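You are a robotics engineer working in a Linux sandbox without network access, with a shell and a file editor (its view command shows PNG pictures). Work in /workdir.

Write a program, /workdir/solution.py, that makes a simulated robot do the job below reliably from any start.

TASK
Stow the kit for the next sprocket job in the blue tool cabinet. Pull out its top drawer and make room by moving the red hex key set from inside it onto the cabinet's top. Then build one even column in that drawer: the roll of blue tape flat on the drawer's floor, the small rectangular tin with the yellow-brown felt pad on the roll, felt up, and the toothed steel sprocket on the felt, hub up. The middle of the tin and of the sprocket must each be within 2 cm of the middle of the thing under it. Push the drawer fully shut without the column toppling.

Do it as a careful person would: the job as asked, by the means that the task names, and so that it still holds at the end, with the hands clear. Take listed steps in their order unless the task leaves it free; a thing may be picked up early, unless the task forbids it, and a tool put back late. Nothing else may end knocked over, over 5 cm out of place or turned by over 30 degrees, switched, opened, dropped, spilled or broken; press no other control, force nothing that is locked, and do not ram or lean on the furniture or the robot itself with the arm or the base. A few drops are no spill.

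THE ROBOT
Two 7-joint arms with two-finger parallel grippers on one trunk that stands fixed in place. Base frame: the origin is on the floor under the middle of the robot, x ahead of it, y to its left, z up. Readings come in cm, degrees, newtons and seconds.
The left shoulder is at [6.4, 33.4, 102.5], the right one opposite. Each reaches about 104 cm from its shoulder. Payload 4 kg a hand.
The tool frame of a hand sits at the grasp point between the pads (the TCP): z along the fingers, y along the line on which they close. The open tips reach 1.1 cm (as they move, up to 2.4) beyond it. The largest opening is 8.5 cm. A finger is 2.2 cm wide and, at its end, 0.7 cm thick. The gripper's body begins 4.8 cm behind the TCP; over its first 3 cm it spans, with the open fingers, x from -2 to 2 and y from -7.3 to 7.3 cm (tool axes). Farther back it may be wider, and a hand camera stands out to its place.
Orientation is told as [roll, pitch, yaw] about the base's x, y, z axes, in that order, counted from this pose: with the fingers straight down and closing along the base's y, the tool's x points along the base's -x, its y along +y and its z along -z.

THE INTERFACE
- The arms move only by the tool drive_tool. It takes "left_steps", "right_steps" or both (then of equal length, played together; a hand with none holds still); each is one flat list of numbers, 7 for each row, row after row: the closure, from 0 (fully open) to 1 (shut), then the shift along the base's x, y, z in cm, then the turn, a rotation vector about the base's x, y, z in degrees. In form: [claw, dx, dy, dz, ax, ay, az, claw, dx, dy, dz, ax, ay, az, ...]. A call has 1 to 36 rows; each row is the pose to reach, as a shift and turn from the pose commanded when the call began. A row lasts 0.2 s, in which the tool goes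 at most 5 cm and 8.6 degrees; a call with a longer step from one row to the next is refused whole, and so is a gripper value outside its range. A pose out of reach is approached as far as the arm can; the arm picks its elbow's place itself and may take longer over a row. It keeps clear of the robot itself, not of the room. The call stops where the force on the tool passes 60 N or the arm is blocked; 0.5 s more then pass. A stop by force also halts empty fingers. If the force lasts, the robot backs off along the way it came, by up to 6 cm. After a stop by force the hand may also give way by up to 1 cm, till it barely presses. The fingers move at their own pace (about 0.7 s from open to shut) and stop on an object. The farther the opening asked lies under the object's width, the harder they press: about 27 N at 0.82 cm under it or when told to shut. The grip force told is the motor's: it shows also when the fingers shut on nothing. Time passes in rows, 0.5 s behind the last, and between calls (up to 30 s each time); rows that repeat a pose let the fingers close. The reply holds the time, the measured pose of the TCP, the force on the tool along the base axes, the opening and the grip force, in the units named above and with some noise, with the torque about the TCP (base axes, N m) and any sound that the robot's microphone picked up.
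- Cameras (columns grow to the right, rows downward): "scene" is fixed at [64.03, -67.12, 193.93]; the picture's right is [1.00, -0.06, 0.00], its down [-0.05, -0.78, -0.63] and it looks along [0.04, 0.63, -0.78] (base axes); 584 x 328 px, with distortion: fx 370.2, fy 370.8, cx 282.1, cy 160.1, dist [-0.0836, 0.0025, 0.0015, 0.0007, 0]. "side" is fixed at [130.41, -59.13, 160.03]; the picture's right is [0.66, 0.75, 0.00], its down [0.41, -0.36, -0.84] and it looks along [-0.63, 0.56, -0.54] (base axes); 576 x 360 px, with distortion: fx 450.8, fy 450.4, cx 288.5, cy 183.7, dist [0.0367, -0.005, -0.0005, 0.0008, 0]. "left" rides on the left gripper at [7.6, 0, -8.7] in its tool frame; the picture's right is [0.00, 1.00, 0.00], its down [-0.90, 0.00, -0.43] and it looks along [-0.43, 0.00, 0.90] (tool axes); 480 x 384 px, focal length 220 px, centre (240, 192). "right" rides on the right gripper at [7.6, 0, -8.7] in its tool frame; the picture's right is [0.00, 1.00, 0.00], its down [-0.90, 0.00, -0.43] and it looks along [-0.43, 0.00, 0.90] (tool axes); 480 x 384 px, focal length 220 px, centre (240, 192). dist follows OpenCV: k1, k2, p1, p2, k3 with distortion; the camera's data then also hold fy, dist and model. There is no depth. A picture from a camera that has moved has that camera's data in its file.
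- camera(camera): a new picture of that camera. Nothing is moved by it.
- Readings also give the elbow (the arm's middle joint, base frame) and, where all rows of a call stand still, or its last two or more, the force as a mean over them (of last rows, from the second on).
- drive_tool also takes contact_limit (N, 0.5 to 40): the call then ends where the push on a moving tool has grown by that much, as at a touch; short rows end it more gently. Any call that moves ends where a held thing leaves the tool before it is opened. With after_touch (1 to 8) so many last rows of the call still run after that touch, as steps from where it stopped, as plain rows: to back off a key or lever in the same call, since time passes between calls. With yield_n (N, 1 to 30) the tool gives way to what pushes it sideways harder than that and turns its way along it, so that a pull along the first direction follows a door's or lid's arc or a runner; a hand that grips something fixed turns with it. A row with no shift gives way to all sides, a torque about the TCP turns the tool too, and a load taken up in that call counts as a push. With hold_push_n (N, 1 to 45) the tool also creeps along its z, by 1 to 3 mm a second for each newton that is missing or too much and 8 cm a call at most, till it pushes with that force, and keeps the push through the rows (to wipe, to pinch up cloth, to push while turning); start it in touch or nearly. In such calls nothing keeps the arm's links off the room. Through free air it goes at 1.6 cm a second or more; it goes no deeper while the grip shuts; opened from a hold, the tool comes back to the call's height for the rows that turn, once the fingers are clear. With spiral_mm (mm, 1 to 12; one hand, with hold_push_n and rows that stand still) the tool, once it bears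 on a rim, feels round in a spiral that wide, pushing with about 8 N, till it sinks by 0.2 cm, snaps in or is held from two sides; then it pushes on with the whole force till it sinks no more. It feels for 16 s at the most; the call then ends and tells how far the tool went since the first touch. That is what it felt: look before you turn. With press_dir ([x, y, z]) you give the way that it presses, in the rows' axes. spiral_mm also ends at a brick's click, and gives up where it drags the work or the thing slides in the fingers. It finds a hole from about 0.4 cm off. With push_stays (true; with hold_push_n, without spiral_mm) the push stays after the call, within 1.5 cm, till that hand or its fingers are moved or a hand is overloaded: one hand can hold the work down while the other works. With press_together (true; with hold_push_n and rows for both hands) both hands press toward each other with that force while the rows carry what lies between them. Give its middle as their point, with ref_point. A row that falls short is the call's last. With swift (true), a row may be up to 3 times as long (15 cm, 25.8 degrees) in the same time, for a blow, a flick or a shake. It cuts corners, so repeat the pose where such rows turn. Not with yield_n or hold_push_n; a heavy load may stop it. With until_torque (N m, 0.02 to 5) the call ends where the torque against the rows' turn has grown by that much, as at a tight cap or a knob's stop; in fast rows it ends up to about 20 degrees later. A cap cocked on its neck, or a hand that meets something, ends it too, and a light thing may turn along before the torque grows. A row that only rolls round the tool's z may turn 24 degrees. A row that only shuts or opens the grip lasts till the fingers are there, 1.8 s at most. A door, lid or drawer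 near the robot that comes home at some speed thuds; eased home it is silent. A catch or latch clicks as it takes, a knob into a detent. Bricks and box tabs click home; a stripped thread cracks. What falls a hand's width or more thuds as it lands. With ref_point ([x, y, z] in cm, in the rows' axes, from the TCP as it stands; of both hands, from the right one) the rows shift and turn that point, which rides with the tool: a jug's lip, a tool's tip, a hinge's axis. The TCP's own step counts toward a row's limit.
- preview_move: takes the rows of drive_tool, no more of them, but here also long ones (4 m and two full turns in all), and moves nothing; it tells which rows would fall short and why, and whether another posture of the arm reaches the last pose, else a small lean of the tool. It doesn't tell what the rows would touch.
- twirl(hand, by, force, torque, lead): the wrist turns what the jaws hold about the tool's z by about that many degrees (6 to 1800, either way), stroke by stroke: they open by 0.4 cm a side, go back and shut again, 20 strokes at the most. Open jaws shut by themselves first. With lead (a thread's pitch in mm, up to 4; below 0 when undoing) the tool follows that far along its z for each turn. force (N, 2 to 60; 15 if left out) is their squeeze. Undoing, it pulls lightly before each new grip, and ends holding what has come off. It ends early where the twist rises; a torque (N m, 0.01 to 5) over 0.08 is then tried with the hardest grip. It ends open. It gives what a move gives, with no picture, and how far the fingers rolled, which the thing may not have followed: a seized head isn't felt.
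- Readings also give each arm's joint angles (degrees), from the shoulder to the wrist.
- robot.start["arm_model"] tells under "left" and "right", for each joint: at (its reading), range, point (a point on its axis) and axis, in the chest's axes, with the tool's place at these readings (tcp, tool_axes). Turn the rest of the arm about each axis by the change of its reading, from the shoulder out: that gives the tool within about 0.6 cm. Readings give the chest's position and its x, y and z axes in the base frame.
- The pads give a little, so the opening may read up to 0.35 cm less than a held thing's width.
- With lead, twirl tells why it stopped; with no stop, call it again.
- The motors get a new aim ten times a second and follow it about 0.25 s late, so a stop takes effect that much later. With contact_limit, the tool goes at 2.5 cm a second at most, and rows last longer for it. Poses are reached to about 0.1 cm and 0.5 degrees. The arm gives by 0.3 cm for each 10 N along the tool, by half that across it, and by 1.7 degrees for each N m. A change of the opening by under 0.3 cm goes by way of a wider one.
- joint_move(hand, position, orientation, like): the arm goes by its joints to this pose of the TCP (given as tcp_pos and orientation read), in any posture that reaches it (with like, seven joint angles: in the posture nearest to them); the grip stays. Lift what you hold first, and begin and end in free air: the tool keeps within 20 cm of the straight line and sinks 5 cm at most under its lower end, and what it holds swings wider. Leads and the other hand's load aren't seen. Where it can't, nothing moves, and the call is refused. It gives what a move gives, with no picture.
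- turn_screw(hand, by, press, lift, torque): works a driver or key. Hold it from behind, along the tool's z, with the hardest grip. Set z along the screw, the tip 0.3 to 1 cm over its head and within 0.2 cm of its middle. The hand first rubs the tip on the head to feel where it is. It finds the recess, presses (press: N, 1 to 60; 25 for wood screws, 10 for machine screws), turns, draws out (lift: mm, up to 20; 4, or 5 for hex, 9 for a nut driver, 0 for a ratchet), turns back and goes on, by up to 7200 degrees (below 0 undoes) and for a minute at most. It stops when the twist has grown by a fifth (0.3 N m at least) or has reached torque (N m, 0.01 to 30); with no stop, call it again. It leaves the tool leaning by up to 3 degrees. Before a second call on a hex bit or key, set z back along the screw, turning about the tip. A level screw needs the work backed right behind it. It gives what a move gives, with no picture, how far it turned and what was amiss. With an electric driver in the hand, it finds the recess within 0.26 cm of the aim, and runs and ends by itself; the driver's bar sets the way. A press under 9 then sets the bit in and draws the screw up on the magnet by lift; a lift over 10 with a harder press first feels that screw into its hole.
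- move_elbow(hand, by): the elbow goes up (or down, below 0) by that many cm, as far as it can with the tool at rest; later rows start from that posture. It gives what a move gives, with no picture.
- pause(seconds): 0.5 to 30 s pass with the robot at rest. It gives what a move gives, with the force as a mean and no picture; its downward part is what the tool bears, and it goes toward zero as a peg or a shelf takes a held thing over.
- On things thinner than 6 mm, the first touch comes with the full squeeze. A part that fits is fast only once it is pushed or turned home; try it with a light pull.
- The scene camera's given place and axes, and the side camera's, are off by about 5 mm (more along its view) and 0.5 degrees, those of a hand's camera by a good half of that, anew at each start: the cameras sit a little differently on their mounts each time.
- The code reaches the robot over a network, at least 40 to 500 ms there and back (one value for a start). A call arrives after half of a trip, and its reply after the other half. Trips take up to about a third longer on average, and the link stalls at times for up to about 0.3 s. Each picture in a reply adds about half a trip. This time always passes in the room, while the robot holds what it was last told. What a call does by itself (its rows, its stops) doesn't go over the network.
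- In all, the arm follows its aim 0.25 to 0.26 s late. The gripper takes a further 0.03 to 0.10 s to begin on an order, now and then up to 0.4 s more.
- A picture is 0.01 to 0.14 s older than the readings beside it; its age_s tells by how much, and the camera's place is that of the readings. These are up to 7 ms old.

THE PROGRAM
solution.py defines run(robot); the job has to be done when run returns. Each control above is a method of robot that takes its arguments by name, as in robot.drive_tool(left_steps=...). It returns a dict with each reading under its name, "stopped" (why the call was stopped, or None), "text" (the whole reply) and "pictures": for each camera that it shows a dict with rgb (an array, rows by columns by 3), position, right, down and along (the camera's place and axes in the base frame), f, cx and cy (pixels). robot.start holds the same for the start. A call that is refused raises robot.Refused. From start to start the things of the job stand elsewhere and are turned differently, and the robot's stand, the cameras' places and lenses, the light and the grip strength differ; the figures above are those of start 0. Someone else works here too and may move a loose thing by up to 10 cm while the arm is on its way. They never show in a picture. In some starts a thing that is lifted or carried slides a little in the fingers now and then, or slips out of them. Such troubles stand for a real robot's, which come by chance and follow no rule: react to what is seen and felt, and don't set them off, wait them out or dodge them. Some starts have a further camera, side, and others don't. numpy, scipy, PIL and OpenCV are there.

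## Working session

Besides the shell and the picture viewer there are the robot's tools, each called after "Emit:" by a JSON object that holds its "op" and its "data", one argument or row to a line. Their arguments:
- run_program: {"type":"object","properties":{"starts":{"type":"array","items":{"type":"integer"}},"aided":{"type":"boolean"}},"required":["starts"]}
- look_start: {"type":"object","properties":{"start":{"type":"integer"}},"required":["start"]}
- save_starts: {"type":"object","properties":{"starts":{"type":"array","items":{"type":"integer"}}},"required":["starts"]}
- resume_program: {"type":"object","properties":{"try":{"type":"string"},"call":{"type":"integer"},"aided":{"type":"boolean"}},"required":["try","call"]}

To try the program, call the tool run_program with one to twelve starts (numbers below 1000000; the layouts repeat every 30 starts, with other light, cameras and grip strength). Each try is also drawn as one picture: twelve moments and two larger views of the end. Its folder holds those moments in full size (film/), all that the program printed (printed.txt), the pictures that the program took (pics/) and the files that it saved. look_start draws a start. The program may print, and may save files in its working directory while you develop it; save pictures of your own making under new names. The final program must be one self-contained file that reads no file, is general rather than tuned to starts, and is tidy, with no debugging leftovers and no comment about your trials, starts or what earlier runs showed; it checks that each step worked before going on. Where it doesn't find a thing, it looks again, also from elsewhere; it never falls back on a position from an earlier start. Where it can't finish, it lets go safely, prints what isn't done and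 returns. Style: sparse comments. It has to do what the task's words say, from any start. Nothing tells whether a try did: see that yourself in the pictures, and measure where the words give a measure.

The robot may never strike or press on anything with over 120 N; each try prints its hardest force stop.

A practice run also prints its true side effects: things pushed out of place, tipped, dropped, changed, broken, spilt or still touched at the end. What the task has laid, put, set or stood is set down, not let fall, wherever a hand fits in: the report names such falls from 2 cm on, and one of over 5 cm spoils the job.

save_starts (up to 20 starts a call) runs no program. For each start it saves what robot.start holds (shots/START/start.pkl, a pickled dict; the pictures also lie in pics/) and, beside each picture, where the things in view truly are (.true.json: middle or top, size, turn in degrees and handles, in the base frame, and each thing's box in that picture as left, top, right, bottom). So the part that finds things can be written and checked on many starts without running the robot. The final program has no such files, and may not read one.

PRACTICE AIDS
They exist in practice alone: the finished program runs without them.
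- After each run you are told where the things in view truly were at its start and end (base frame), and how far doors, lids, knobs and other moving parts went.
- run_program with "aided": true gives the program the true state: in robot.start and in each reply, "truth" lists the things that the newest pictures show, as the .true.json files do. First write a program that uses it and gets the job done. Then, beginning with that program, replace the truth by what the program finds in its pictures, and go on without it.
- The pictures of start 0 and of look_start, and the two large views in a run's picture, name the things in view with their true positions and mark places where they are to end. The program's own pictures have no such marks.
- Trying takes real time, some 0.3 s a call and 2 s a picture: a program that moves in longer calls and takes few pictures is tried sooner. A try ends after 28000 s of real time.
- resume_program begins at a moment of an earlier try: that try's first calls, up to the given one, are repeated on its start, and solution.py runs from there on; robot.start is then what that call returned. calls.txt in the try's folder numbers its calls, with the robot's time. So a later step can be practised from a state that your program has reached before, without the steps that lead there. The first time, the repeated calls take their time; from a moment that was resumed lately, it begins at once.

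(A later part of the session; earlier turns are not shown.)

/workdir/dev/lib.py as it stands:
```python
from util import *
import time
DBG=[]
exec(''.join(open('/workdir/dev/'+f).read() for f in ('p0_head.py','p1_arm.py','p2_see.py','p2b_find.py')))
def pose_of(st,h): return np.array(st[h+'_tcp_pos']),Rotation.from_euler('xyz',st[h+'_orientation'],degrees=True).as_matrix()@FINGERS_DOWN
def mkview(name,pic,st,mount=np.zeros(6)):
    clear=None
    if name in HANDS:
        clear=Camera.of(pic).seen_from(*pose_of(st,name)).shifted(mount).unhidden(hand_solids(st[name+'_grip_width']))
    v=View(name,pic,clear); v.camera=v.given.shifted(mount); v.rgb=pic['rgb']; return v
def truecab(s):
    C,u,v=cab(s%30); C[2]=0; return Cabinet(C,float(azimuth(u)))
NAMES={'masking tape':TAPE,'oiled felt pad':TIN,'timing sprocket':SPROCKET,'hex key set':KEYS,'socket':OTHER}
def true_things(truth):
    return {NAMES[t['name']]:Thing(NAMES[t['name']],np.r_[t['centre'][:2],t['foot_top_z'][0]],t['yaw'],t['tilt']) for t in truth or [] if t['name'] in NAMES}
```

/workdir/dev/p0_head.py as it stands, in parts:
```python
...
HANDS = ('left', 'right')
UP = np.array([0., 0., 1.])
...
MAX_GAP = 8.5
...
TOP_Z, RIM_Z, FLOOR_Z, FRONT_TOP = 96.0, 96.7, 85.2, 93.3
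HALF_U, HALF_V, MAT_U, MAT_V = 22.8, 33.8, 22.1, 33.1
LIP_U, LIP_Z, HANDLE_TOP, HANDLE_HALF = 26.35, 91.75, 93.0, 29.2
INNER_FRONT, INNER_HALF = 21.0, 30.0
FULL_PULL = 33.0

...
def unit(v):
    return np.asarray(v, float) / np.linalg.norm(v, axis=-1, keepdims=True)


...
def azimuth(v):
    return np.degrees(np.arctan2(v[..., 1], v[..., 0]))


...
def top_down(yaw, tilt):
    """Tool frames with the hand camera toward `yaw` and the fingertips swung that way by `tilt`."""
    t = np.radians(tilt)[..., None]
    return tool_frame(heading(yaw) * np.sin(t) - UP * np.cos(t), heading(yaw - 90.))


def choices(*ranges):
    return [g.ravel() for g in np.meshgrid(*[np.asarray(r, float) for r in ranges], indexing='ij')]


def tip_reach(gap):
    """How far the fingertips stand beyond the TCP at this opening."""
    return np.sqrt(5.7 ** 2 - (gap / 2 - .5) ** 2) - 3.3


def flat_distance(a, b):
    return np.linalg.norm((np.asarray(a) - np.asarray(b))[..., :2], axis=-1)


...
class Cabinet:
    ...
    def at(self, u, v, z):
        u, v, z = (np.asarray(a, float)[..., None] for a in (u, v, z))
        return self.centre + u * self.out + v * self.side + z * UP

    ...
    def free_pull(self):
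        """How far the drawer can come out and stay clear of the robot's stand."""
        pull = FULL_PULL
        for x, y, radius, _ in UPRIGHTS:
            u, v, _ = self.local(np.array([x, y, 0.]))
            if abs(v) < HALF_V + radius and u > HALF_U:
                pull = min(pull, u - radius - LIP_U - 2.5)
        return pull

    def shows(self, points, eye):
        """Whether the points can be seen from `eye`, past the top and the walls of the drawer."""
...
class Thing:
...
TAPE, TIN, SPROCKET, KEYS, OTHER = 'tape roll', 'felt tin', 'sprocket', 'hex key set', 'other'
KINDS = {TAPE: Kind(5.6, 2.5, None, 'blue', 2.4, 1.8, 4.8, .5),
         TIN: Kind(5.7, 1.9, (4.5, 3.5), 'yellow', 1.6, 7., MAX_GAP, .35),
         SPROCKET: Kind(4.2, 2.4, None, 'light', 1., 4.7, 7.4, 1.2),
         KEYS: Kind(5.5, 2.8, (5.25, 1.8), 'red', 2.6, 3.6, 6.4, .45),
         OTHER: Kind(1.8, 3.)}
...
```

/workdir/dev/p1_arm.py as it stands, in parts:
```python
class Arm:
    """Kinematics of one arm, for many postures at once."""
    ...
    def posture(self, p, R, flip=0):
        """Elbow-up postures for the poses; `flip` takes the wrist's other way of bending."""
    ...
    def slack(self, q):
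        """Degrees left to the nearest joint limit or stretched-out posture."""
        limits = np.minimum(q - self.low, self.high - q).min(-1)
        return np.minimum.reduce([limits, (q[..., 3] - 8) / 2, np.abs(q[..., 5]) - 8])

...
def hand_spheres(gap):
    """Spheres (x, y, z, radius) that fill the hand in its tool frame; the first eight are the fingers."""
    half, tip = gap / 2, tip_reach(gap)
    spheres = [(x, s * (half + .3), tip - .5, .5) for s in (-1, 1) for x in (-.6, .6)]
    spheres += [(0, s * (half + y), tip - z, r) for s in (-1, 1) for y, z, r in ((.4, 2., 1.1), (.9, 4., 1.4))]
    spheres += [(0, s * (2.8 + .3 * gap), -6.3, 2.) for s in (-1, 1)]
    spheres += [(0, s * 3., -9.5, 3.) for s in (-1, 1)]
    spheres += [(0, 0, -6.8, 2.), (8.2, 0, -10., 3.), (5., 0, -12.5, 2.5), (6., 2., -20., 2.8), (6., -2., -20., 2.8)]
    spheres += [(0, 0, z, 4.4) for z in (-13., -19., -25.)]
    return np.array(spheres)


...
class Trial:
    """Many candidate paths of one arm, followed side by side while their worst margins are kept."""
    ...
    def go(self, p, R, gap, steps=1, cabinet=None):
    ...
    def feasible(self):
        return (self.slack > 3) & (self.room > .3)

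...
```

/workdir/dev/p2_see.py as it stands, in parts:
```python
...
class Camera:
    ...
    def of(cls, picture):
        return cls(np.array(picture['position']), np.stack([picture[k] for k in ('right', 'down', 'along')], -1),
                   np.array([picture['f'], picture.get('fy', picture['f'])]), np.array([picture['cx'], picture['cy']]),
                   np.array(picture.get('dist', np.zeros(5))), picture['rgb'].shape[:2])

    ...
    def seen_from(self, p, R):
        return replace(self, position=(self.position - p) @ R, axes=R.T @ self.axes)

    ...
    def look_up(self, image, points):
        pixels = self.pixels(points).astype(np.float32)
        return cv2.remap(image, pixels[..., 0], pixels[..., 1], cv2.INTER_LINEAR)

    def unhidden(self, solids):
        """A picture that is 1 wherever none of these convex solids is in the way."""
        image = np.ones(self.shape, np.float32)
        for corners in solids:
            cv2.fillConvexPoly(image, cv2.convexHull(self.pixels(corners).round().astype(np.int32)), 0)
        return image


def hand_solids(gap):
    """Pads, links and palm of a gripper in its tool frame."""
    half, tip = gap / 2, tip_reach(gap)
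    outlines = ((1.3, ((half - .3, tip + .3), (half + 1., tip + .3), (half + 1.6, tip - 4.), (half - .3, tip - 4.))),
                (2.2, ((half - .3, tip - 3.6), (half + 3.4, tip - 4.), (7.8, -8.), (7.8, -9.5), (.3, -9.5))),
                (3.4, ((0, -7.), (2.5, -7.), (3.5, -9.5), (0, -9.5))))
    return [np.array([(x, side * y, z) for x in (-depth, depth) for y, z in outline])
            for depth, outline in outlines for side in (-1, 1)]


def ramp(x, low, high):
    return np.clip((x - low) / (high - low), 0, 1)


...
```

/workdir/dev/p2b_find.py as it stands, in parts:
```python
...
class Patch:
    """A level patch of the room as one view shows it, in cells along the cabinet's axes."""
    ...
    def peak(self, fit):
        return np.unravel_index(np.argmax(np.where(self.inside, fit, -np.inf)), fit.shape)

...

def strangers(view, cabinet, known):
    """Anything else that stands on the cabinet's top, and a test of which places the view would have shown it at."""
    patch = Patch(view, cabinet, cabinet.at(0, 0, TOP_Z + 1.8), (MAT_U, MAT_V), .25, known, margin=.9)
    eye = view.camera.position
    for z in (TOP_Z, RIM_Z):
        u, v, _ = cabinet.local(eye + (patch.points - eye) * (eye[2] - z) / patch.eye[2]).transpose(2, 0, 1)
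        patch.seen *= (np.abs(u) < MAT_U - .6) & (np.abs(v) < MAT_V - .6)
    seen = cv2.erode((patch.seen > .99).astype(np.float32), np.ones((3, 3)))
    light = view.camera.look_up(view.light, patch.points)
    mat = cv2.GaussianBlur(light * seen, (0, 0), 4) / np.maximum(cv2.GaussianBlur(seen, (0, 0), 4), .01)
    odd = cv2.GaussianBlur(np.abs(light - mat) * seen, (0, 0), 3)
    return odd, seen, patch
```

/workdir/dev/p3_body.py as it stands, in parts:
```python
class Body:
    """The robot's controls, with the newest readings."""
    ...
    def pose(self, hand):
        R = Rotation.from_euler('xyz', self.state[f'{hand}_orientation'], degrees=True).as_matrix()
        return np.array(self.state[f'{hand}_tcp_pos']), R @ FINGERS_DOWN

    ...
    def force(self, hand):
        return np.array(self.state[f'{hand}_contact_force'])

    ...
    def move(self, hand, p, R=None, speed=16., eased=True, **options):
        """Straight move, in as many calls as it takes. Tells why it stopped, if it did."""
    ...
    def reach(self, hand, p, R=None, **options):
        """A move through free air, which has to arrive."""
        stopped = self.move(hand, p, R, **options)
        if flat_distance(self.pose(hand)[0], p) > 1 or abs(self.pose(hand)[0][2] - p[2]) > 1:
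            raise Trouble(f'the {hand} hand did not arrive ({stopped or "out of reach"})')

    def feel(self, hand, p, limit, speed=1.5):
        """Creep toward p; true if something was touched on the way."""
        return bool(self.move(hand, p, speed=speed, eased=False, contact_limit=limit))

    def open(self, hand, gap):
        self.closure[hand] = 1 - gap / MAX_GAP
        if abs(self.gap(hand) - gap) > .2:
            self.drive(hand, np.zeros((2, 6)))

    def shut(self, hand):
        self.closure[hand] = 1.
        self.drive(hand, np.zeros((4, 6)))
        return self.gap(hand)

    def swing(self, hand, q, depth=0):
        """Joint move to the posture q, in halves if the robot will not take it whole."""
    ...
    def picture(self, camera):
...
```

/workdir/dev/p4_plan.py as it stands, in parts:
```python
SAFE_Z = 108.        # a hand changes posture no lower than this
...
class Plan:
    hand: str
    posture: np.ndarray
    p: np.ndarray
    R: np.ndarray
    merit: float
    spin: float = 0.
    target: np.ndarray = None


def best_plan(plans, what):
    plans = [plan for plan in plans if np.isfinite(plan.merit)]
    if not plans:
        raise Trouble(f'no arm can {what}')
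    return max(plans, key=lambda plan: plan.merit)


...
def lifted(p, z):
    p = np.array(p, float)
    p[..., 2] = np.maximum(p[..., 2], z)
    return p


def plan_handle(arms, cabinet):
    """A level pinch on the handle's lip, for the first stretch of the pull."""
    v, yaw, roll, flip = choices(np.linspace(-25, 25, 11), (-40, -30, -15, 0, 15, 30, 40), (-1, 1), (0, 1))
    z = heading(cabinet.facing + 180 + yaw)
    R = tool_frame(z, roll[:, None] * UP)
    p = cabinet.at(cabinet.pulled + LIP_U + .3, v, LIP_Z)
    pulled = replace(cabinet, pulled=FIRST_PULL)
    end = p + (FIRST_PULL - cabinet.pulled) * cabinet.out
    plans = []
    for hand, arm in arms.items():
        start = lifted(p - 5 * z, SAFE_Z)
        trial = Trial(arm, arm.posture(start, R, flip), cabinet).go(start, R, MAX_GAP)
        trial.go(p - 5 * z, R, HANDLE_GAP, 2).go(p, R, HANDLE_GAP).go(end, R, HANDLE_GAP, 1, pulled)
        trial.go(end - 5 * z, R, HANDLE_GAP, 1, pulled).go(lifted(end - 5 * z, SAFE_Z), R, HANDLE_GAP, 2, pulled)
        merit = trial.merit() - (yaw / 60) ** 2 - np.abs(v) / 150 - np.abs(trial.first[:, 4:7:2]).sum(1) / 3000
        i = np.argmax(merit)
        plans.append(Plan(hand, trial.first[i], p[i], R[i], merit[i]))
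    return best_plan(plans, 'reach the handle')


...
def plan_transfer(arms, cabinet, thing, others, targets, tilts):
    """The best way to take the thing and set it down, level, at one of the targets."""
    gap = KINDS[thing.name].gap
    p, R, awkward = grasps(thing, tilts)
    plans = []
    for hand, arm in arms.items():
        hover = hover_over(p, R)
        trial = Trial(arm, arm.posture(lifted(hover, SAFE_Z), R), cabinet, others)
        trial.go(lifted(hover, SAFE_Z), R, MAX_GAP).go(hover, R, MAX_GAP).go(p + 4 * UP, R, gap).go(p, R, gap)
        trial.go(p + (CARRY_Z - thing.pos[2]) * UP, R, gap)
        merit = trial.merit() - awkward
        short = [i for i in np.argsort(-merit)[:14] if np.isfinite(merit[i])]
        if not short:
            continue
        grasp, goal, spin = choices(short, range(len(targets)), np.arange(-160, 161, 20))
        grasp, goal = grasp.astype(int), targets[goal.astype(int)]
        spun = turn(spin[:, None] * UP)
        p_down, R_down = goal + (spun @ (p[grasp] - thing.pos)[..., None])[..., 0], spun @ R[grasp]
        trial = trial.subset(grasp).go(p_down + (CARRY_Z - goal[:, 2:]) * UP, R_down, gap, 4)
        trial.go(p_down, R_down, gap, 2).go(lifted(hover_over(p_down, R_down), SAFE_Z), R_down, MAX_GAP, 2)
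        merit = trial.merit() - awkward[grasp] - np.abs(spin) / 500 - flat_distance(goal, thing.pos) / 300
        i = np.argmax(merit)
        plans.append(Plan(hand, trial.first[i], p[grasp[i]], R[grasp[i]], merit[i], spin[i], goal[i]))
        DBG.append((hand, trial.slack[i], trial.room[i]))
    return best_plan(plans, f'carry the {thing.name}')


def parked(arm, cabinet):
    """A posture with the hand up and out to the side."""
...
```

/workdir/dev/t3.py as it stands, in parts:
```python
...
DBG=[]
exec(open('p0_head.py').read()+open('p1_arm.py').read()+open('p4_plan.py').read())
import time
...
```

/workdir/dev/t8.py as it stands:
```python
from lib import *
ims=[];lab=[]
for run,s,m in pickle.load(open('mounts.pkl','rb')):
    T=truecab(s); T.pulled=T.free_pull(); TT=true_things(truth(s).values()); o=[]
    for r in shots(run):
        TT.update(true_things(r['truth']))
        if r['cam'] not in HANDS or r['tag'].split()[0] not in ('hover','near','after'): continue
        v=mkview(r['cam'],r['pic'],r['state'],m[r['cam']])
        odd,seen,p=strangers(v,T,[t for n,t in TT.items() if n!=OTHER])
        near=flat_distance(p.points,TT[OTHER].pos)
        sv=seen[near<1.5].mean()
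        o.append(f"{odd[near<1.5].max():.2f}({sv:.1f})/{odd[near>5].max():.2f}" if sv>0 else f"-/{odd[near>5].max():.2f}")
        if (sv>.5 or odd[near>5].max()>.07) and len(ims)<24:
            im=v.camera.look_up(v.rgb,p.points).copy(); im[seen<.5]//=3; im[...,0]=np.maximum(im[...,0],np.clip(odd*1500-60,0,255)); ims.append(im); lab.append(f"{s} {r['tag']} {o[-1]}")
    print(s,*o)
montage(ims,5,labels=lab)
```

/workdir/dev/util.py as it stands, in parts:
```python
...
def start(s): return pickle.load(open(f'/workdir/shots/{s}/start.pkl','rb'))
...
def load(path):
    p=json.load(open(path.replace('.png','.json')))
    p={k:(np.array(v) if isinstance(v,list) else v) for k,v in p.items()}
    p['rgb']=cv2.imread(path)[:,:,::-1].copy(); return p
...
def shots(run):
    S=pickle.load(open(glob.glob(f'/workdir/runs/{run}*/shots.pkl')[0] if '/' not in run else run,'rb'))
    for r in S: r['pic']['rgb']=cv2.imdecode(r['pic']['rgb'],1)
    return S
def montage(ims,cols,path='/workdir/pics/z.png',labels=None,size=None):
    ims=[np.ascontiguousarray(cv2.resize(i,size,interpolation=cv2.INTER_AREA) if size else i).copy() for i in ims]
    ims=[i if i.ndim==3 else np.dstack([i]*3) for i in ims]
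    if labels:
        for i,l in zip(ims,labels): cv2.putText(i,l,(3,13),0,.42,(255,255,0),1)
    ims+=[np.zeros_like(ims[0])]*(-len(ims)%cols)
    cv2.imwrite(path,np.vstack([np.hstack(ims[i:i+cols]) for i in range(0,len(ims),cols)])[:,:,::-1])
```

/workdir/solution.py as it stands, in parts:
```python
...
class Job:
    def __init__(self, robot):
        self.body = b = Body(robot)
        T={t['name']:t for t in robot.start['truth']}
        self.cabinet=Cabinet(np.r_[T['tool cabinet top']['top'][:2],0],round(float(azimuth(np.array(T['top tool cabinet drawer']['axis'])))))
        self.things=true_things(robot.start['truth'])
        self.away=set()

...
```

View /workdir/pics/z.png

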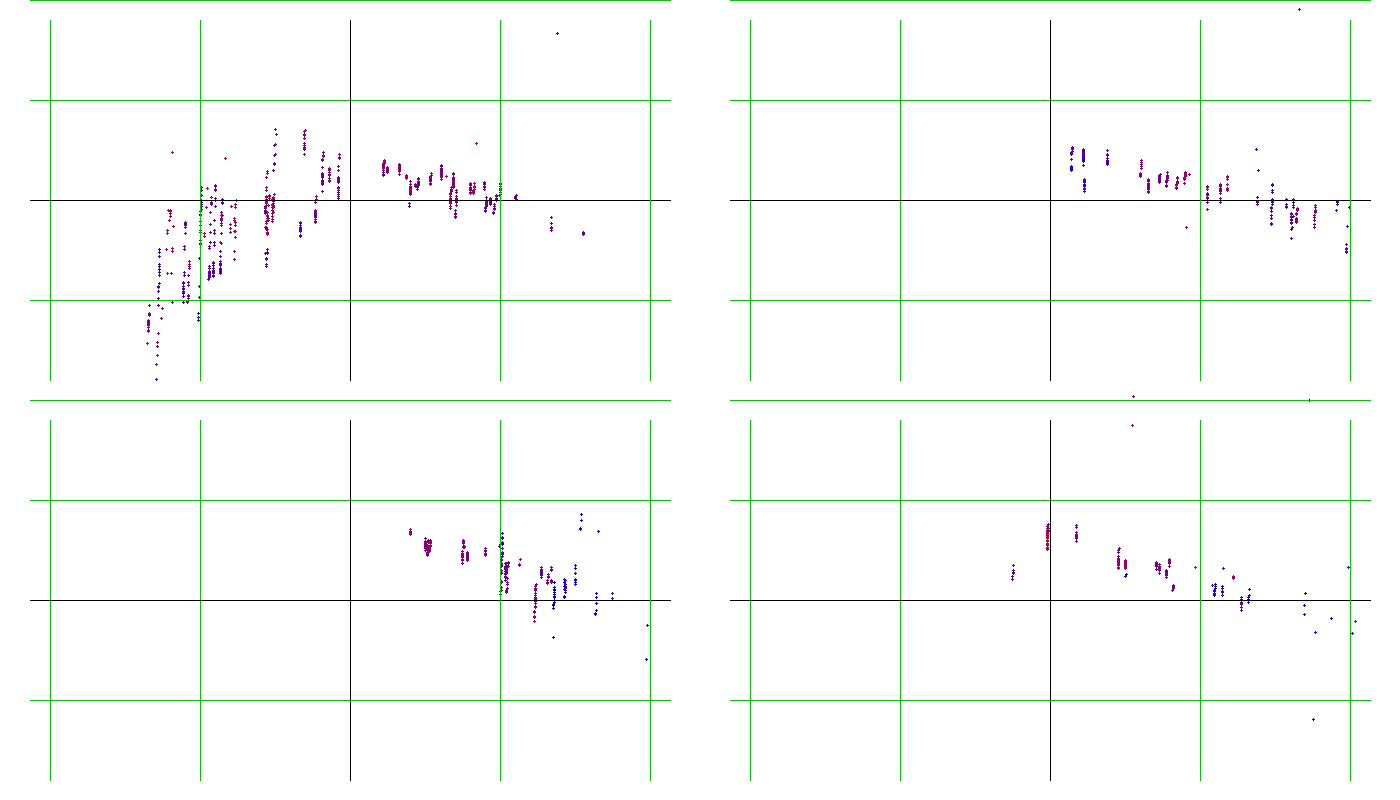

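```bash
cd /workdir/dev && sed -i "s/    for r in shots(run):/    S=shots(run); TT[OTHER]=([true_things(r['truth'])[OTHER] for r in S if OTHER in true_things(r['truth'])]+[TT.get(OTHER)])[0]\n    if TT[OTHER] is None: continue\n    for r in S:/" t8.py && python3 t8.py
```

```text
1 -/0.20 -/0.00 0.35(1.0)/0.12 0.22(1.0)/0.04 -/0.04 -/0.00 -/0.15 -/0.15 -/0.00 0.26(1.0)/0.18 -/0.21 -/0.02
0 -/0.00 -/0.00 -/0.04 -/0.07 -/0.06 -/0.00 0.27(1.0)/0.09 -/0.13 -/0.05 -/0.22 -/0.20 -/0.00
6 -/0.00 -/0.00 -/0.04 0.32(1.0)/0.07 0.37(1.0)/0.08 -/0.01 -/0.04 -/0.14 -/0.00 -/0.04 -/0.04 -/0.00
13 -/0.04 -/0.00 -/0.18 0.29(1.0)/0.06 0.24(1.0)/0.04 -/0.02 0.37(1.0)/0.10 -/0.06 -/0.02 0.05(0.1)/0.22 -/0.21 -/0.02
14 -/0.04 -/0.00 -/0.19 0.22(1.0)/0.05 0.26(0.7)/0.05 -/0.00 0.26(1.0)/0.19 0.33(1.0)/0.21 -/0.00 -/0.08 -/0.16 -/0.02
20 -/0.01 -/0.00 0.10(1.0)/0.22 0.28(1.0)/0.05 -/0.05 -/0.00 0.27(1.0)/0.12 0.27(0.9)/0.07 -/0.04 -/0.11 -/0.07 -/0.04
```

View /workdir/pics/z.png

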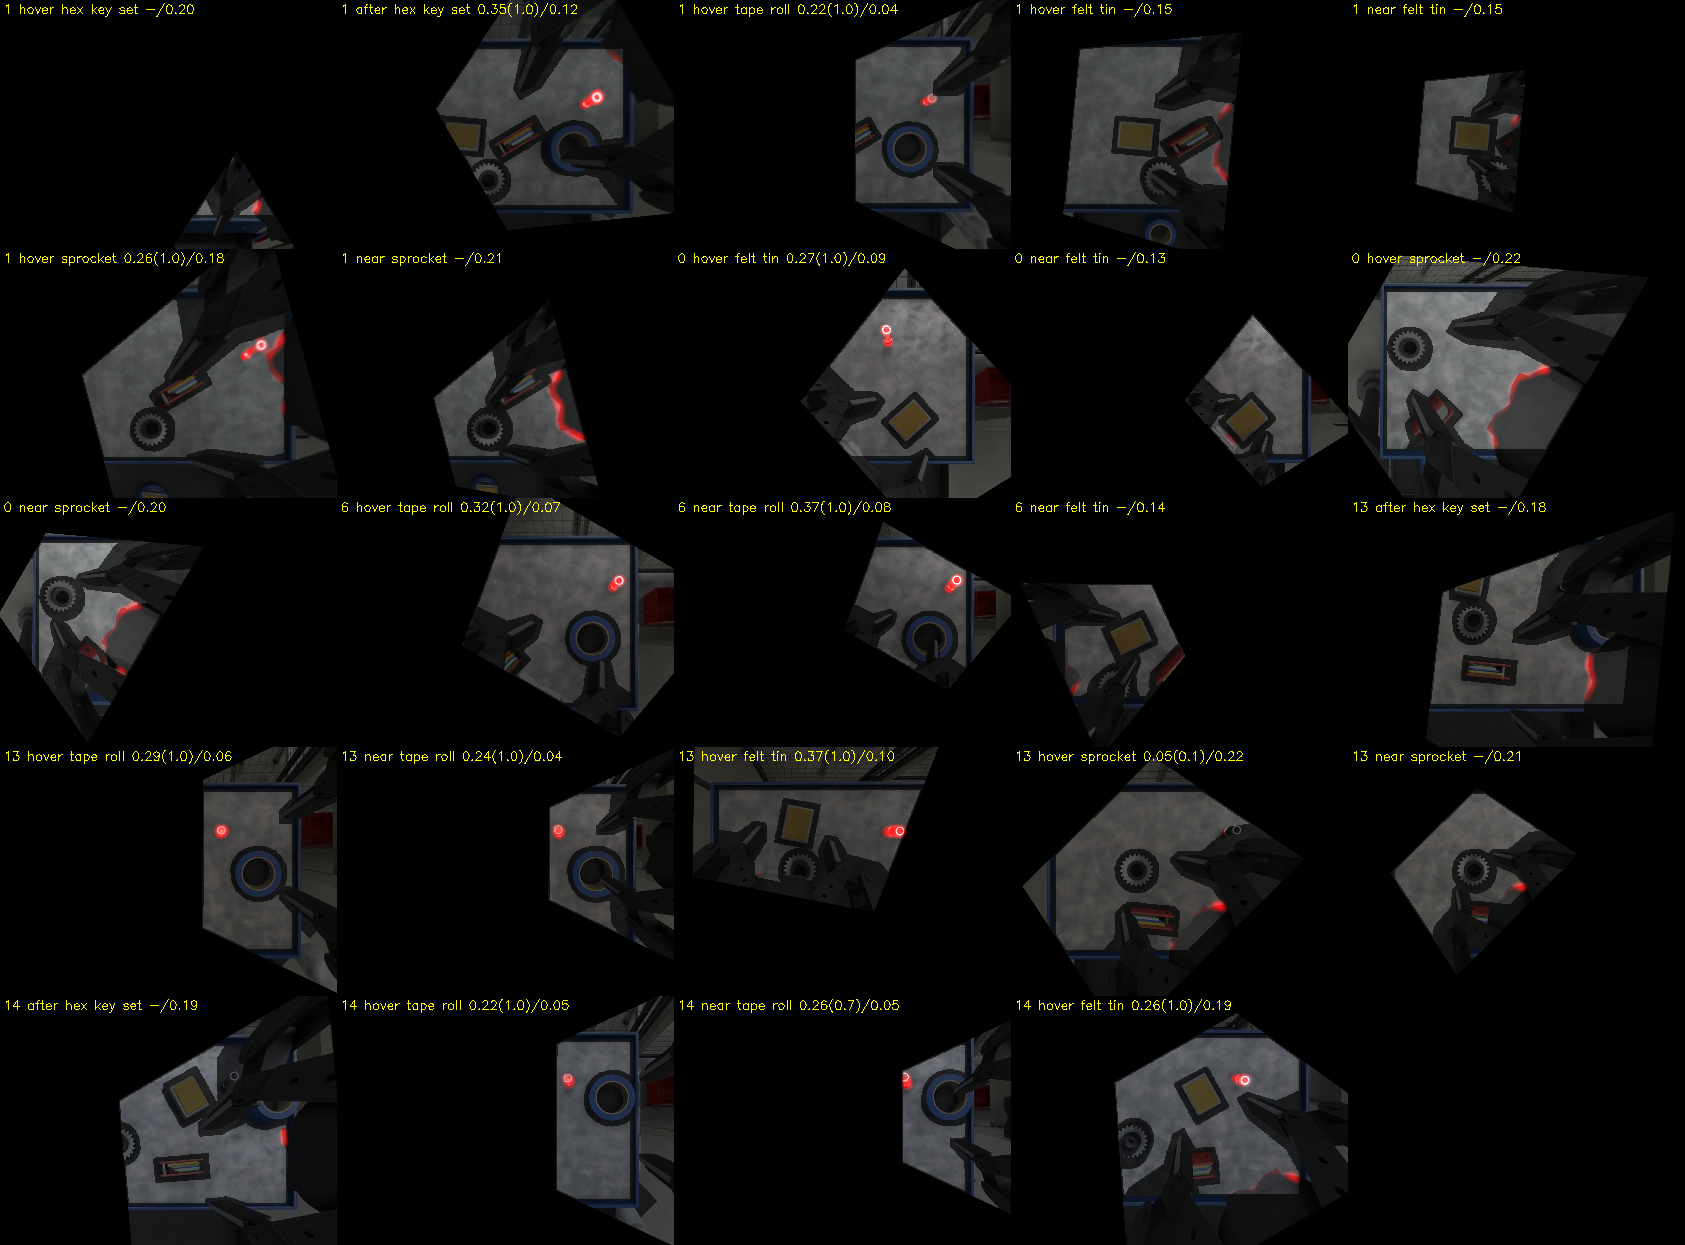

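```bash
cd /workdir/dev && python3 - <<'E'
s=open('p2_see.py').read()
s=s.replace("(3.4, ((0, -7.), (2.5, -7.), (3.5, -9.5), (0, -9.5))))","(2.2, ((0, -4.6), (3., -4.6), (4., -9.5), (0, -9.5))))")
open('p2_see.py','w').write(s)
E
cat > t9.py <<'E'
from lib import *
ims=[];lab=[]
for run,s,m in pickle.load(open('mounts.pkl','rb'))[1:6:2]:
    for r in shots(run):
        if r['tag'] not in ('hover sprocket','low tape roll','held hex key set','low sprocket'): continue
        v=mkview(r['cam'],r['pic'],r['state'],m[r['cam']])
        im=np.clip(v.rgb*1.6,0,255).astype(np.uint8); im[cv2.Canny((v.clear*255).astype(np.uint8),50,100)>0]=(0,255,0)
        ims.append(im[150:]); lab.append(f"{s} {r['tag']}")
montage(ims,4,labels=lab)
E
python3 t9.py
```

```text
(no output)
```

View /workdir/pics/z.png

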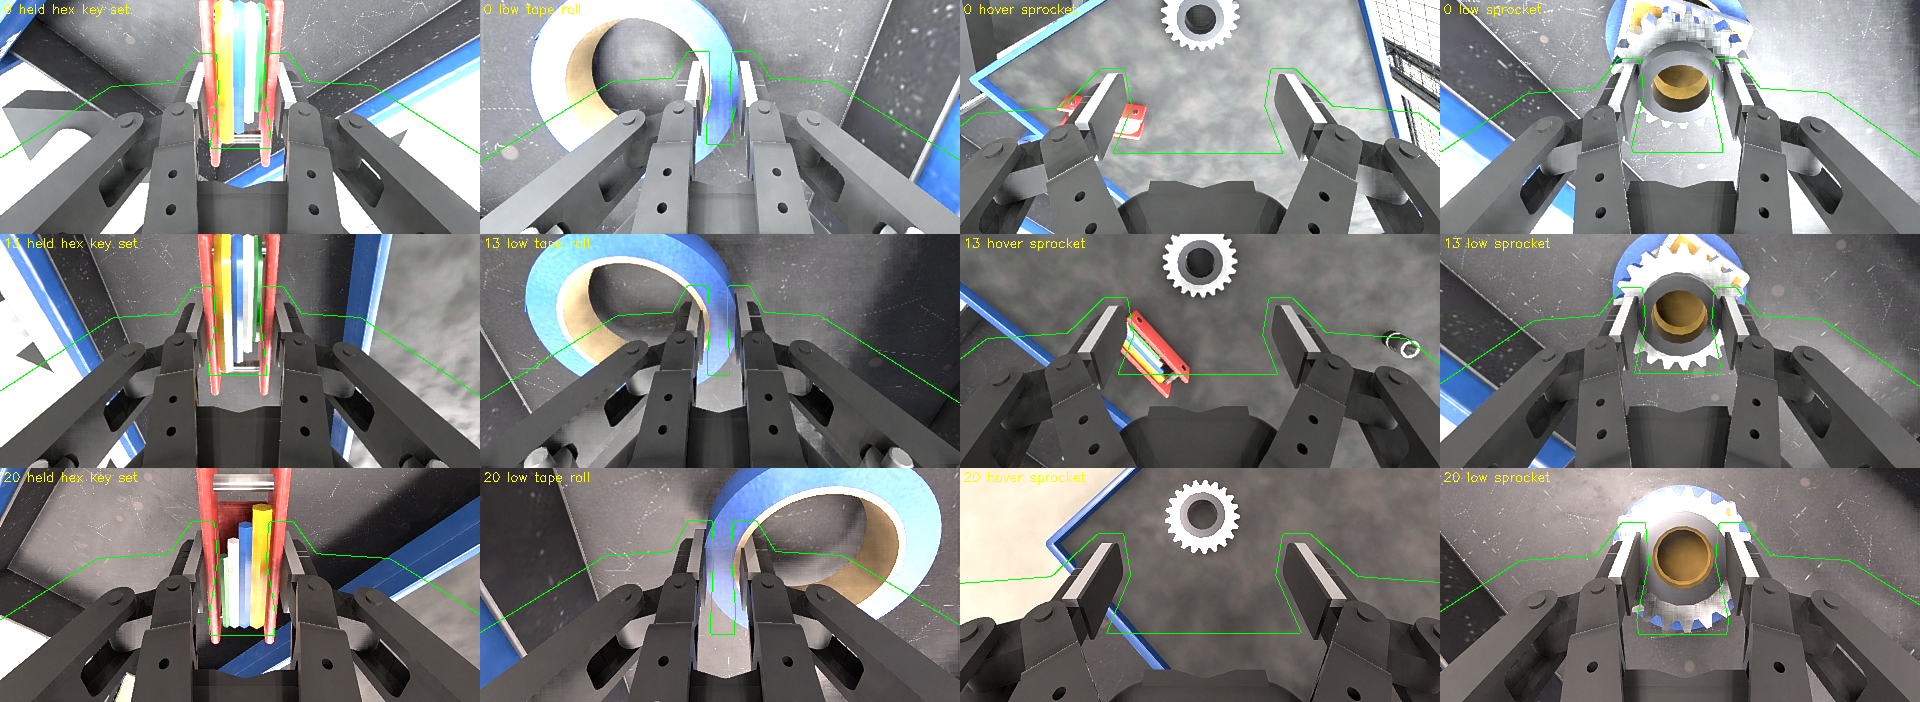

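```bash
cd /workdir/dev && python3 - <<'E'
s=open('p2_see.py').read()
s=s.replace("(2.2, ((half - .3, tip - 3.6), (half + 3.4, tip - 4.), (7.8, -8.), (7.8, -9.5), (.3, -9.5))),","(2.1, ((half - .3, tip - 3.9), (half + 3.3, tip - 4.4), (7.6, -8.), (7.6, -9.5), (.3, -9.5))),").replace("((0, -4.6), (3., -4.6), (4., -9.5), (0, -9.5))","((0, -5.), (3., -5.), (4., -9.5), (0, -9.5))")
open('p2_see.py','w').write(s)
s=open('p1_arm.py').read()
s=s.replace("""    spheres += [(0, s * (2.8 + .3 * gap), -6.3, 2.) for s in (-1, 1)]
""","""    knuckle = np.array([half + 2.5, tip - 5.1])
    crank = np.array([min(5.5 + gap / 8, 6.2), -6.35 - .27 * gap])
    spheres += [(x, s * y, z, .8) for s in (-1, 1) for x in (-1., 1.) for y, z in np.linspace(knuckle, crank, 3)]
    spheres += [(0, s * (1. + .3 * gap), -6.3, 2.) for s in (-1, 1)]
""")
open('p1_arm.py','w').write(s)
s=open('p2b_find.py').read()
s=s[:s.index('def strangers')]+'''def strangers(view, cabinet, known, earlier):
    """Whatever else stands on the cabinet's top: what this view shows, and the earlier finds out of its sight."""
    patch = Patch(view, cabinet, cabinet.at(0, 0, TOP_Z + 2.4), (MAT_U, MAT_V), .25, known, margin=.9)
    eye = view.camera.position
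    for z in (TOP_Z, RIM_Z):
        u, v, _ = cabinet.local(eye + (patch.points - eye) * (eye[2] - z) / patch.eye[2]).transpose(2, 0, 1)
        patch.seen *= (np.abs(u) < MAT_U - .6) & (np.abs(v) < MAT_V - .6)
    steep = flat_distance(patch.points, eye) < 1.4 * patch.eye[2]
    seen = cv2.erode((steep & (patch.seen > .99)).astype(np.float32), np.ones((3, 3)))
    light = view.camera.look_up(view.light, patch.points)
    mat = cv2.GaussianBlur(light * seen, (0, 0), 4) / np.maximum(cv2.GaussianBlur(seen, (0, 0), 4), .01)
    odd = cv2.GaussianBlur(np.abs(light - mat) * seen, (0, 0), 3)
    found = [thing for thing in earlier if seen[flat_distance(patch.points, thing.pos) < 2].min(initial=1) == 0]
    while odd.max() > .13:
        spot = patch.points[patch.peak(odd)]
        around = flat_distance(patch.points, spot) < 3.5
        if odd[around].max() < odd.max():
            break
        found = [thing for thing in found if flat_distance(thing.pos, spot) > 3]
        found.append(Thing(OTHER, np.r_[spot[:2], TOP_Z], match=odd.max()))
        odd[around] = 0
    return found
'''
open('p2b_find.py','w').write(s)
s=open('p4_plan.py').read()
s=s.replace('''def plan_handle(''','''def in_sight(eye, clear, cabinet, p, R, points):
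    """How well the hand's camera shows each point, from each pose of the hand."""
    lens = p + R @ eye.position
    local = (points - p[:, None]) @ R
    rays = points - lens[:, None]
    depth = np.maximum((local - eye.position) @ eye.axes[:, 2], 1)
    steepness = -rays[..., 2] / np.linalg.norm(rays, axis=-1)
    sharp = ramp(eye.focal[0] / depth * steepness, 2.5, 4.2) * ramp(steepness, .5, .7)
    return eye.look_up(clear, local) * sharp * cabinet.shows(points, lens[:, None])


def plan_look(arms, eyes, cabinet, things, points, wanted):
    """A pose from which a hand's camera shows as many of the wanted points as it can."""
    middle = np.average(points, 0, wanted)
    aims = middle + np.array([(0, 0, 0), (9, 9, 0), (9, -9, 0), (-9, 9, 0), (-9, -9, 0)])
    aim, yaw, tilt, distance = choices(range(len(aims)), np.arange(0, 360, 30), (-20, 0, 20, 40), (22, 31, 40))
    R = top_down(yaw, tilt)
    plans = []
    for hand, eye in eyes.items():
        p = lifted(aims[aim.astype(int)] - distance[:, None] * R[..., 2] - R @ eye.position, SAFE_Z)
        trial = Trial(arms[hand], arms[hand].posture(p, R), cabinet, things).go(p, R, MAX_GAP)
        clear = cv2.erode(eye.unhidden(hand_solids(MAX_GAP)), np.ones((41, 41)), borderValue=0)
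        gain = in_sight(eye, clear, cabinet, p, R, points) * wanted
        merit = np.where(trial.room > 2, trial.merit(), -np.inf) + 4 * gain.sum(1) / wanted.sum()
        i = np.argmax(merit)
        plans.append(Plan(hand, trial.first[i], p[i], R[i], merit[i], shown=gain[i]))
    return best_plan(plans, 'get a view of the cabinet')


def plan_handle(''',1)
s=s.replace("    target: np.ndarray = None\n","    target: np.ndarray = None\n    shown: np.ndarray = None\n")
s=s.replace("        DBG.append((hand, trial.slack[i], trial.room[i]))\n","")
open('p4_plan.py','w').write(s)
s=open('p0_head.py').read()
s=s.replace("FULL_PULL = 33.0","FULL_PULL = 36.5").replace("u - radius - LIP_U - 2.5","u - radius - LIP_U - 1.2")
open('p0_head.py','w').write(s)
E
sed -i "s/'p2b_find.py')/'p2b_find.py','p4_plan.py')/" lib.py
cat > t10.py <<'E'
from lib import *
def grid(c,u0,u1,v1,z):
    u,v=choices(np.linspace(u0,u1,9),np.linspace(-v1,v1,13)); return c.at(u,v,z)
for s in range(0,30,2):
    d=start(s); c=truecab(s); arms={h:Arm(d,h) for h in HANDS}
    eyes={h:Camera.of(d['pictures'][h]).seen_from(*pose_of(d,h)) for h in HANDS}
    P=grid(c,-18,18,29,TOP_Z+2); w=np.ones(len(P)); o=''; t0=time.time()
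    for k in range(4):
        p=plan_look(arms,{h:eyes[h] for h in (HANDS if k>1 else HANDS[k:k+1])},c,[],P,w); w=w-p.shown+1e-6
        o+=f'{p.hand[0]} z{p.p[2]:.0f} y{azimuth(p.R[:,1])+90:4.0f} t{np.degrees(np.arccos(-p.R[2,2])):3.0f} {w.mean():.2f} | '
    c.pulled=c.free_pull(); P=grid(c,19,c.pulled+17,26,FLOOR_Z+2); w=np.ones(len(P)); o+=f' D{c.pulled:.1f} '
    for k in range(3):
        p=plan_look(arms,eyes,c,[],P,w); w=w-p.shown+1e-6
        o+=f'{p.hand[0]} z{p.p[2]:.0f} {w.mean():.2f} | '
    print(s,o,round(time.time()-t0,1))
print([round(truecab(s).free_pull(),1) for s in range(30)])
E
python3 t10.py; python3 t3.py
```

```text
0 l z117 y  30 t 40 0.31 | r z117 y  30 t 40 0.10 | l z117 y   0 t 40 0.01 | l z125 y   0 t 20 0.00 |  D36.5 r z108 0.24 | r z114 0.04 | r z108 0.00 |  1.5
2 l z117 y -60 t 40 0.36 | r z117 y -60 t 40 0.05 | r z125 y   0 t 20 0.01 | r z125 y -30 t 20 0.00 |  D36.5 r z114 0.23 | l z108 0.01 | r z108 0.00 |  1.4
4 l z117 y -30 t 40 0.31 | r z125 y -30 t 20 0.08 | r z117 y   0 t 40 0.01 | r z125 y -30 t 20 0.00 |  D33.2 l z114 0.20 | l z108 0.02 | l z108 0.00 |  1.5
6 l z125 y  30 t 20 0.19 | r z117 y  30 t 40 0.03 | l z117 y   0 t 40 0.00 | l z117 y  30 t 40 0.00 |  D36.5 l z114 0.23 | r z108 0.01 | l z108 0.00 |  1.5
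8 l z117 y -60 t 40 0.31 | r z125 y -30 t 20 0.05 | r z125 y   0 t 20 0.01 | r z117 y   0 t 40 0.00 |  D36.5 l z108 0.22 | l z114 0.04 | l z108 0.00 |  1.5
10 l z117 y -60 t 40 0.31 | r z125 y   0 t 20 0.06 | r z125 y -30 t 20 0.01 | r z117 y  30 t 40 0.00 |  D36.5 r z114 0.23 | l z108 0.01 | l z108 0.00 |  1.6
12 l z117 y -30 t 40 0.31 | r z125 y -30 t 20 0.08 | r z117 y   0 t 40 0.01 | r z125 y -30 t 20 0.00 |  D36.5 r z114 0.23 | l z108 0.01 | l z119 0.00 |  1.6
14 l z117 y -60 t 40 0.31 | r z125 y -30 t 20 0.05 | r z125 y   0 t 20 0.01 | r z117 y   0 t 40 0.00 |  D36.5 r z119 0.20 | l z108 0.03 | l z119 0.01 |  1.6
16 l z117 y -60 t 40 0.33 | r z125 y -30 t 20 0.06 | r z125 y -30 t 20 0.00 | r z125 y   0 t 20 0.00 |  D36.5 r z119 0.20 | l z108 0.03 | l z119 0.01 |  1.5
18 l z117 y -60 t 40 0.31 | r z125 y -30 t 20 0.05 | r z125 y   0 t 20 0.01 | r z117 y   0 t 40 0.00 |  D36.5 r z114 0.23 | l z108 0.01 | l z119 0.00 |  1.4
20 l z117 y -30 t 40 0.32 | r z125 y -30 t 20 0.08 | r z117 y   0 t 40 0.01 | r z125 y -30 t 20 0.00 |  D36.5 r z114 0.23 | l z108 0.01 | l z108 0.00 |  1.5
22 l z117 y -30 t 40 0.33 | r z125 y -30 t 20 0.08 | r z117 y   0 t 40 0.01 | r z125 y -30 t 20 0.00 |  D36.5 r z114 0.23 | l z108 0.01 | r z108 0.00 |  1.7
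24 l z117 y -60 t 40 0.31 | r z125 y -30 t 20 0.05 | r z125 y   0 t 20 0.01 | r z117 y   0 t 40 0.00 |  D36.5 r z114 0.24 | l z108 0.01 | l z108 0.00 |  1.6
26 l z117 y -60 t 40 0.31 | r z125 y -30 t 20 0.05 | r z125 y   0 t 20 0.01 | r z117 y   0 t 40 0.00 |  D33.2 l z114 0.20 | l z108 0.02 | l z108 0.00 |  1.3
28 l z117 y -30 t 40 0.31 | r z125 y -30 t 20 0.08 | r z117 y   0 t 40 0.01 | r z125 y -30 t 20 0.00 |  D36.5 r z114 0.23 | l z108 0.01 | r z108 0.00 |  1.7
[36.5, 36.5, 36.5, 36.5, np.float64(33.2), 36.5, 36.5, 36.5, 36.5, 36.5, 36.5, np.float64(33.2), 36.5, np.float64(33.2), 36.5, 36.5, 36.5, 36.5, 36.5, np.float64(33.2), 36.5, 36.5, 36.5, np.float64(33.2), 36.5, 36.5, np.float64(33.2), 36.5, 36.5, np.float64(31.6)]
 0 r m 1.66 t 90 | r m 1.45 t  0 | r m 1.59 t  0 | l m 1.39 t 15 | l m 1.13 t 35 | l m 1.69 t  0 1.7
 1 l m 1.49 t 90 | r m 1.46 t  0 | r m 1.67 t  0 | r m 1.87 t  0 | r m 1.55 t 15 | r m 1.91 t  0 2.1
 2 l m 1.56 t 90 | r m 1.46 t  0 | r m 1.71 t  0 | r m 1.87 t  0 | r m 1.77 t  0 | r m 1.46 t-15 1.9
 3 l m 1.49 t 90 | r m 1.46 t  0 | r m 1.67 t  0 | r m 1.90 t  0 | r m 1.25 t 15 | r m 1.89 t  0 1.7
 4 l m 1.41 t 90 | r m 1.46 t  0 | r m 1.63 t  0 | r m 1.85 t  0 | r m 1.88 t  0 | r m 1.55 t 15 1.5
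 5 l m 1.49 t 90 | r m 1.46 t  0 | r m 1.67 t  0 | r m 1.91 t  0 | r m 1.86 t  0 | r m 1.21 t 25 1.5
 6 r m 1.56 t 90 | l m 1.46 t  0 | l m 1.71 t  0 | l m 1.11 t 35 | l m 1.87 t  0 | l m 1.91 t  0 1.4
 7 l m 1.53 t 90 | r m 1.46 t  0 | r m 1.64 t  0 | r m 1.87 t  0 | l m 1.30 t 25 | r m 0.99 t 35 1.2
 8 l m 1.53 t 90 | r m 1.46 t  0 | r m 1.71 t  0 | r m 1.85 t  0 | r m 1.36 t 25 | r m 1.25 t 25 1.7
 9 r m 1.78 t 90 | l m 1.41 t  0 | l m 1.66 t  0 | r m 0.65 t 45 | r m 1.47 t 15 | l m 1.35 t 25 1.5
10 l m 1.53 t 90 | r m 1.46 t  0 | r m 1.64 t  0 | r m 1.85 t  0 | r m 1.37 t 25 | l m 1.32 t 25 1.7
11 l m 1.41 t 90 | r m 1.46 t  0 | r m 1.63 t  0 | r m 1.87 t  0 | r m 1.82 t  0 | r m 1.59 t 15 1.3
12 l m 1.49 t 90 | r m 1.46 t  0 | r m 1.67 t  0 | r m 1.85 t  0 | r m 1.46 t  0 | r m 1.11 t 35 1.2
13 l m 1.41 t 90 | r m 1.46 t  0 | r m 1.63 t  0 | r m 1.85 t  0 | r m 0.70 t 35 | r m 1.56 t 15 1.5
14 r m 1.45 t 90 | r m 1.46 t  0 | r m 1.71 t  0 | r m 1.81 t  0 | r m 1.65 t  0 | r m 1.58 t 15 1.1
15 l m 1.53 t 90 | r m 1.46 t  0 | r m 1.64 t  0 | r m 1.87 t  0 | r m 1.84 t  0 | l m 1.35 t 15 1.4
16 r m 1.46 t 90 | r m 1.46 t  0 | r m 1.71 t  0 | r m 1.82 t  0 | r m 1.86 t  0 | r m 1.81 t  0 1.1
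17 l m 1.49 t 90 | r m 1.46 t  0 | r m 1.67 t  0 | r m 1.86 t  0 | r m 1.90 t  0 | r m 1.36 t 25 1.4
18 l m 1.49 t 90 | r m 1.46 t  0 | r m 1.67 t  0 | r m 1.64 t  0 | r m 1.23 t 25 | r m 1.88 t  0 1.1
19 l m 1.41 t 90 | r m 1.46 t  0 | r m 1.63 t  0 | r m 1.86 t  0 | r m 1.88 t  0 | r m 1.40 t 15 1.4
20 l m 1.53 t 90 | r m 1.46 t  0 | r m 1.64 t  0 | r m 1.85 t  0 | l m 0.43 t 45 | r m 1.15 t 35 1.3
21 l m 1.49 t 90 | r m 1.46 t  0 | r m 1.67 t  0 | r m 1.75 t  0 | r m 1.13 t 35 | r m 1.55 t-15 1.3
22 l m 1.49 t 90 | r m 1.46 t  0 | r m 1.67 t  0 | r m 1.86 t  0 | r m 1.88 t  0 | r m 1.33 t 25 1.4
23 l m 1.41 t 90 | r m 1.46 t  0 | r m 1.63 t  0 | r m 1.87 t  0 | r m 1.60 t  0 | r m 1.50 t 15 1.5
24 l m 1.49 t 90 | r m 1.46 t  0 | r m 1.67 t  0 | r m 1.86 t  0 | r m 1.82 t  0 | r m 1.12 t 35 1.3
25 l m 1.49 t 90 | r m 1.46 t  0 | r m 1.66 t  0 | r m 1.90 t  0 | r m 1.04 t 25 | l m 1.49 t 15 1.8
26 l m 1.41 t 90 | r m 1.46 t  0 | r m 1.63 t  0 | r m 1.83 t  0 | r m 1.91 t  0 | r m 1.91 t  0 1.3
27 l m 1.49 t 90 | r m 1.46 t  0 | r m 1.67 t  0 | r m 1.82 t  0 | r m 1.91 t  0 | r m 1.10 t 35 1.0
28 l m 1.56 t 90 | r m 1.46 t  0 | r m 1.71 t  0 | r m 1.91 t  0 | r m 0.93 t 35 | r m 1.17 t 25 1.3
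29 r m 1.27 t 90 | r m 1.34 t  0 | r m 1.56 t  0 | l m 1.88 t  0 | l m 1.17 t 25 | l m 1.54 t 15 1.0
```

```bash
cd /workdir && ls runs/005_start4 && tail -8 runs/005_start4/calls.txt | cut -c1-150; cat summ.py | head -30
cd dev; cat > exp.py <<'E'

def run(robot):
    np.set_printoptions(precision=2,suppress=True,linewidth=170)
    b=Body(robot)
    def see(cam='scene'):
        b.picture(cam); T=true_things(b.truth); return T
    T=see(); tr={t['name']:t for t in b.truth}
    c=Cabinet(np.r_[tr['tool cabinet top']['top'][:2],0],135.,32.)
    T.update(see('side'))
    for name,h,push,tilt in ((KEYS,'right',4,35),(TIN,'right',4,25),(TAPE,'right',4,0),(SPROCKET,'right',4,30)):
        t=T[name]; arm=b.arms[h]; k=KINDS[name]
        way=c.out if name==KEYS else unit((arm.shoulder-t.pos)*[1,1,0])
        R=top_down(np.array([azimuth(-way)]),np.array([float(tilt)]))
        spot=t.pos+k.height*UP+{TAPE:4.7,SPROCKET:2.}.get(name,0)*way
        p=spot+1.1*np.sin(np.radians(tilt))*UP-tip_reach(0)*R[0][:,2]
        ok=None
        for h in HANDS:
            arm=b.arms[h]; s=lifted(p-3*R[0][:,2]+4*way,SAFE_Z)[None]
            trial=Trial(arm,arm.posture(s,R),c).go(s,R,0.).go(p-3*R[0][:,2],R,0.,2).go(p,R,0.).go(p+6*way,R,0.)
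            if trial.feasible()[0]: ok=h; break
        if not ok: print(name,'no plan',trial.slack,trial.room); continue
        o=HANDS[1-HANDS.index(h)]
        b.reach(o,lifted(b.aim[o][0],SAFE_Z)); b.swing(o,parked(b.arms[o],c)); b.reach(h,lifted(b.aim[h][0],SAFE_Z)); b.swing(h,trial.first[0])
        b.shut(h); b.reach(h,p-2*R[0][:,2],R[0])
        touched=b.feel(h,p+1.5*R[0][:,2],2,speed=1); print(name,h,'touch',touched,b.pose(h)[0]-p,b.force(h))
        b.move(h,b.aim[h][0]+5*way,speed=3,eased=False,hold_push_n=push,press_dir=[0,0,-1]); print(' drag',b.state['stopped'],b.force(h),b.pose(h)[0]-p)
        b.reach(h,b.aim[h][0]+3*UP); b.reach(h,lifted(b.aim[h][0],SAFE_Z))
        n=see(h).get(name) or see().get(name); print(' moved',(n.pos-t.pos)@way,n.pos-t.pos,n.yaw-t.yaw,n.match)
E
cat > dbg.py <<'E'
import pickle
SHOTS=[]
LOGF=open('log.txt','a')
def SAY(*a):
    print(*a,file=LOGF); LOGF.flush()
def LOG(b, h, tag):
    L=b.state
    extra=[l for l in L['text'].split('\n') if not l.startswith(('left_','right_','chest','time'))  and 'joints allow' not in l]
    SAY(f"  {tag} {h[0]} t{L['time']} p{L[h+'_tcp_pos']} o{L[h+'_orientation']} F{L[h+'_contact_force']} w{L[h+'_grip_width']} g{L[h+'_grasp_force']} q{[round(x) for x in L[h+'_joint angles']]}", ('STOP '+L['stopped']) if L['stopped'] else '', *[e for e in extra if not L['stopped'] or L['stopped'][:30] not in e])
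NAMES={'masking tape':TAPE,'oiled felt pad':TIN,'timing sprocket':SPROCKET,'hex key set':KEYS,'socket':OTHER}
def true_things(truth):
    return {NAMES[t['name']]:Thing(NAMES[t['name']],np.r_[t['centre'][:2],t['foot_top_z'][0]],t['yaw'],t['tilt']) for t in truth or [] if t['name'] in NAMES}
E
cat p0_head.py p1_arm.py p2_see.py p2b_find.py p3_body.py p4_plan.py dbg.py exp.py > ../solution.py
```

```text
calls.txt
film
film.png
pics
printed.txt
shots.pkl
solution.py
15 57.5 s drive_tool
16 59.8 s drive_tool
17 61.7 s drive_tool
18 66.8 s drive_tool
19 68.3 s drive_tool
20 70.8 s drive_tool
21 70.9 s camera
22 71.2 s camera
import pickle, json, glob, numpy as np
for s in range(30):
    d=pickle.load(open(f'shots/{s}/start.pkl','rb'))
    T={}
    for f in glob.glob(f'shots/{s}/pics/*.true.json'):
        for t in json.load(open(f))['things']: T[t['name']]=t
    print('---',s, list(d['pictures']), 'L',d['left_tcp_pos'],'R',d['right_tcp_pos'],'chest',d['chest position'], 'scene',d['pictures']['scene']['position'], d['pictures']['scene']['rgb'].shape, d['pictures']['scene']['f'])
    for n,t in T.items():
        print('   ',n,{k:v for k,v in t.items() if k not in('name','box','moves','tilt','now')})
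```

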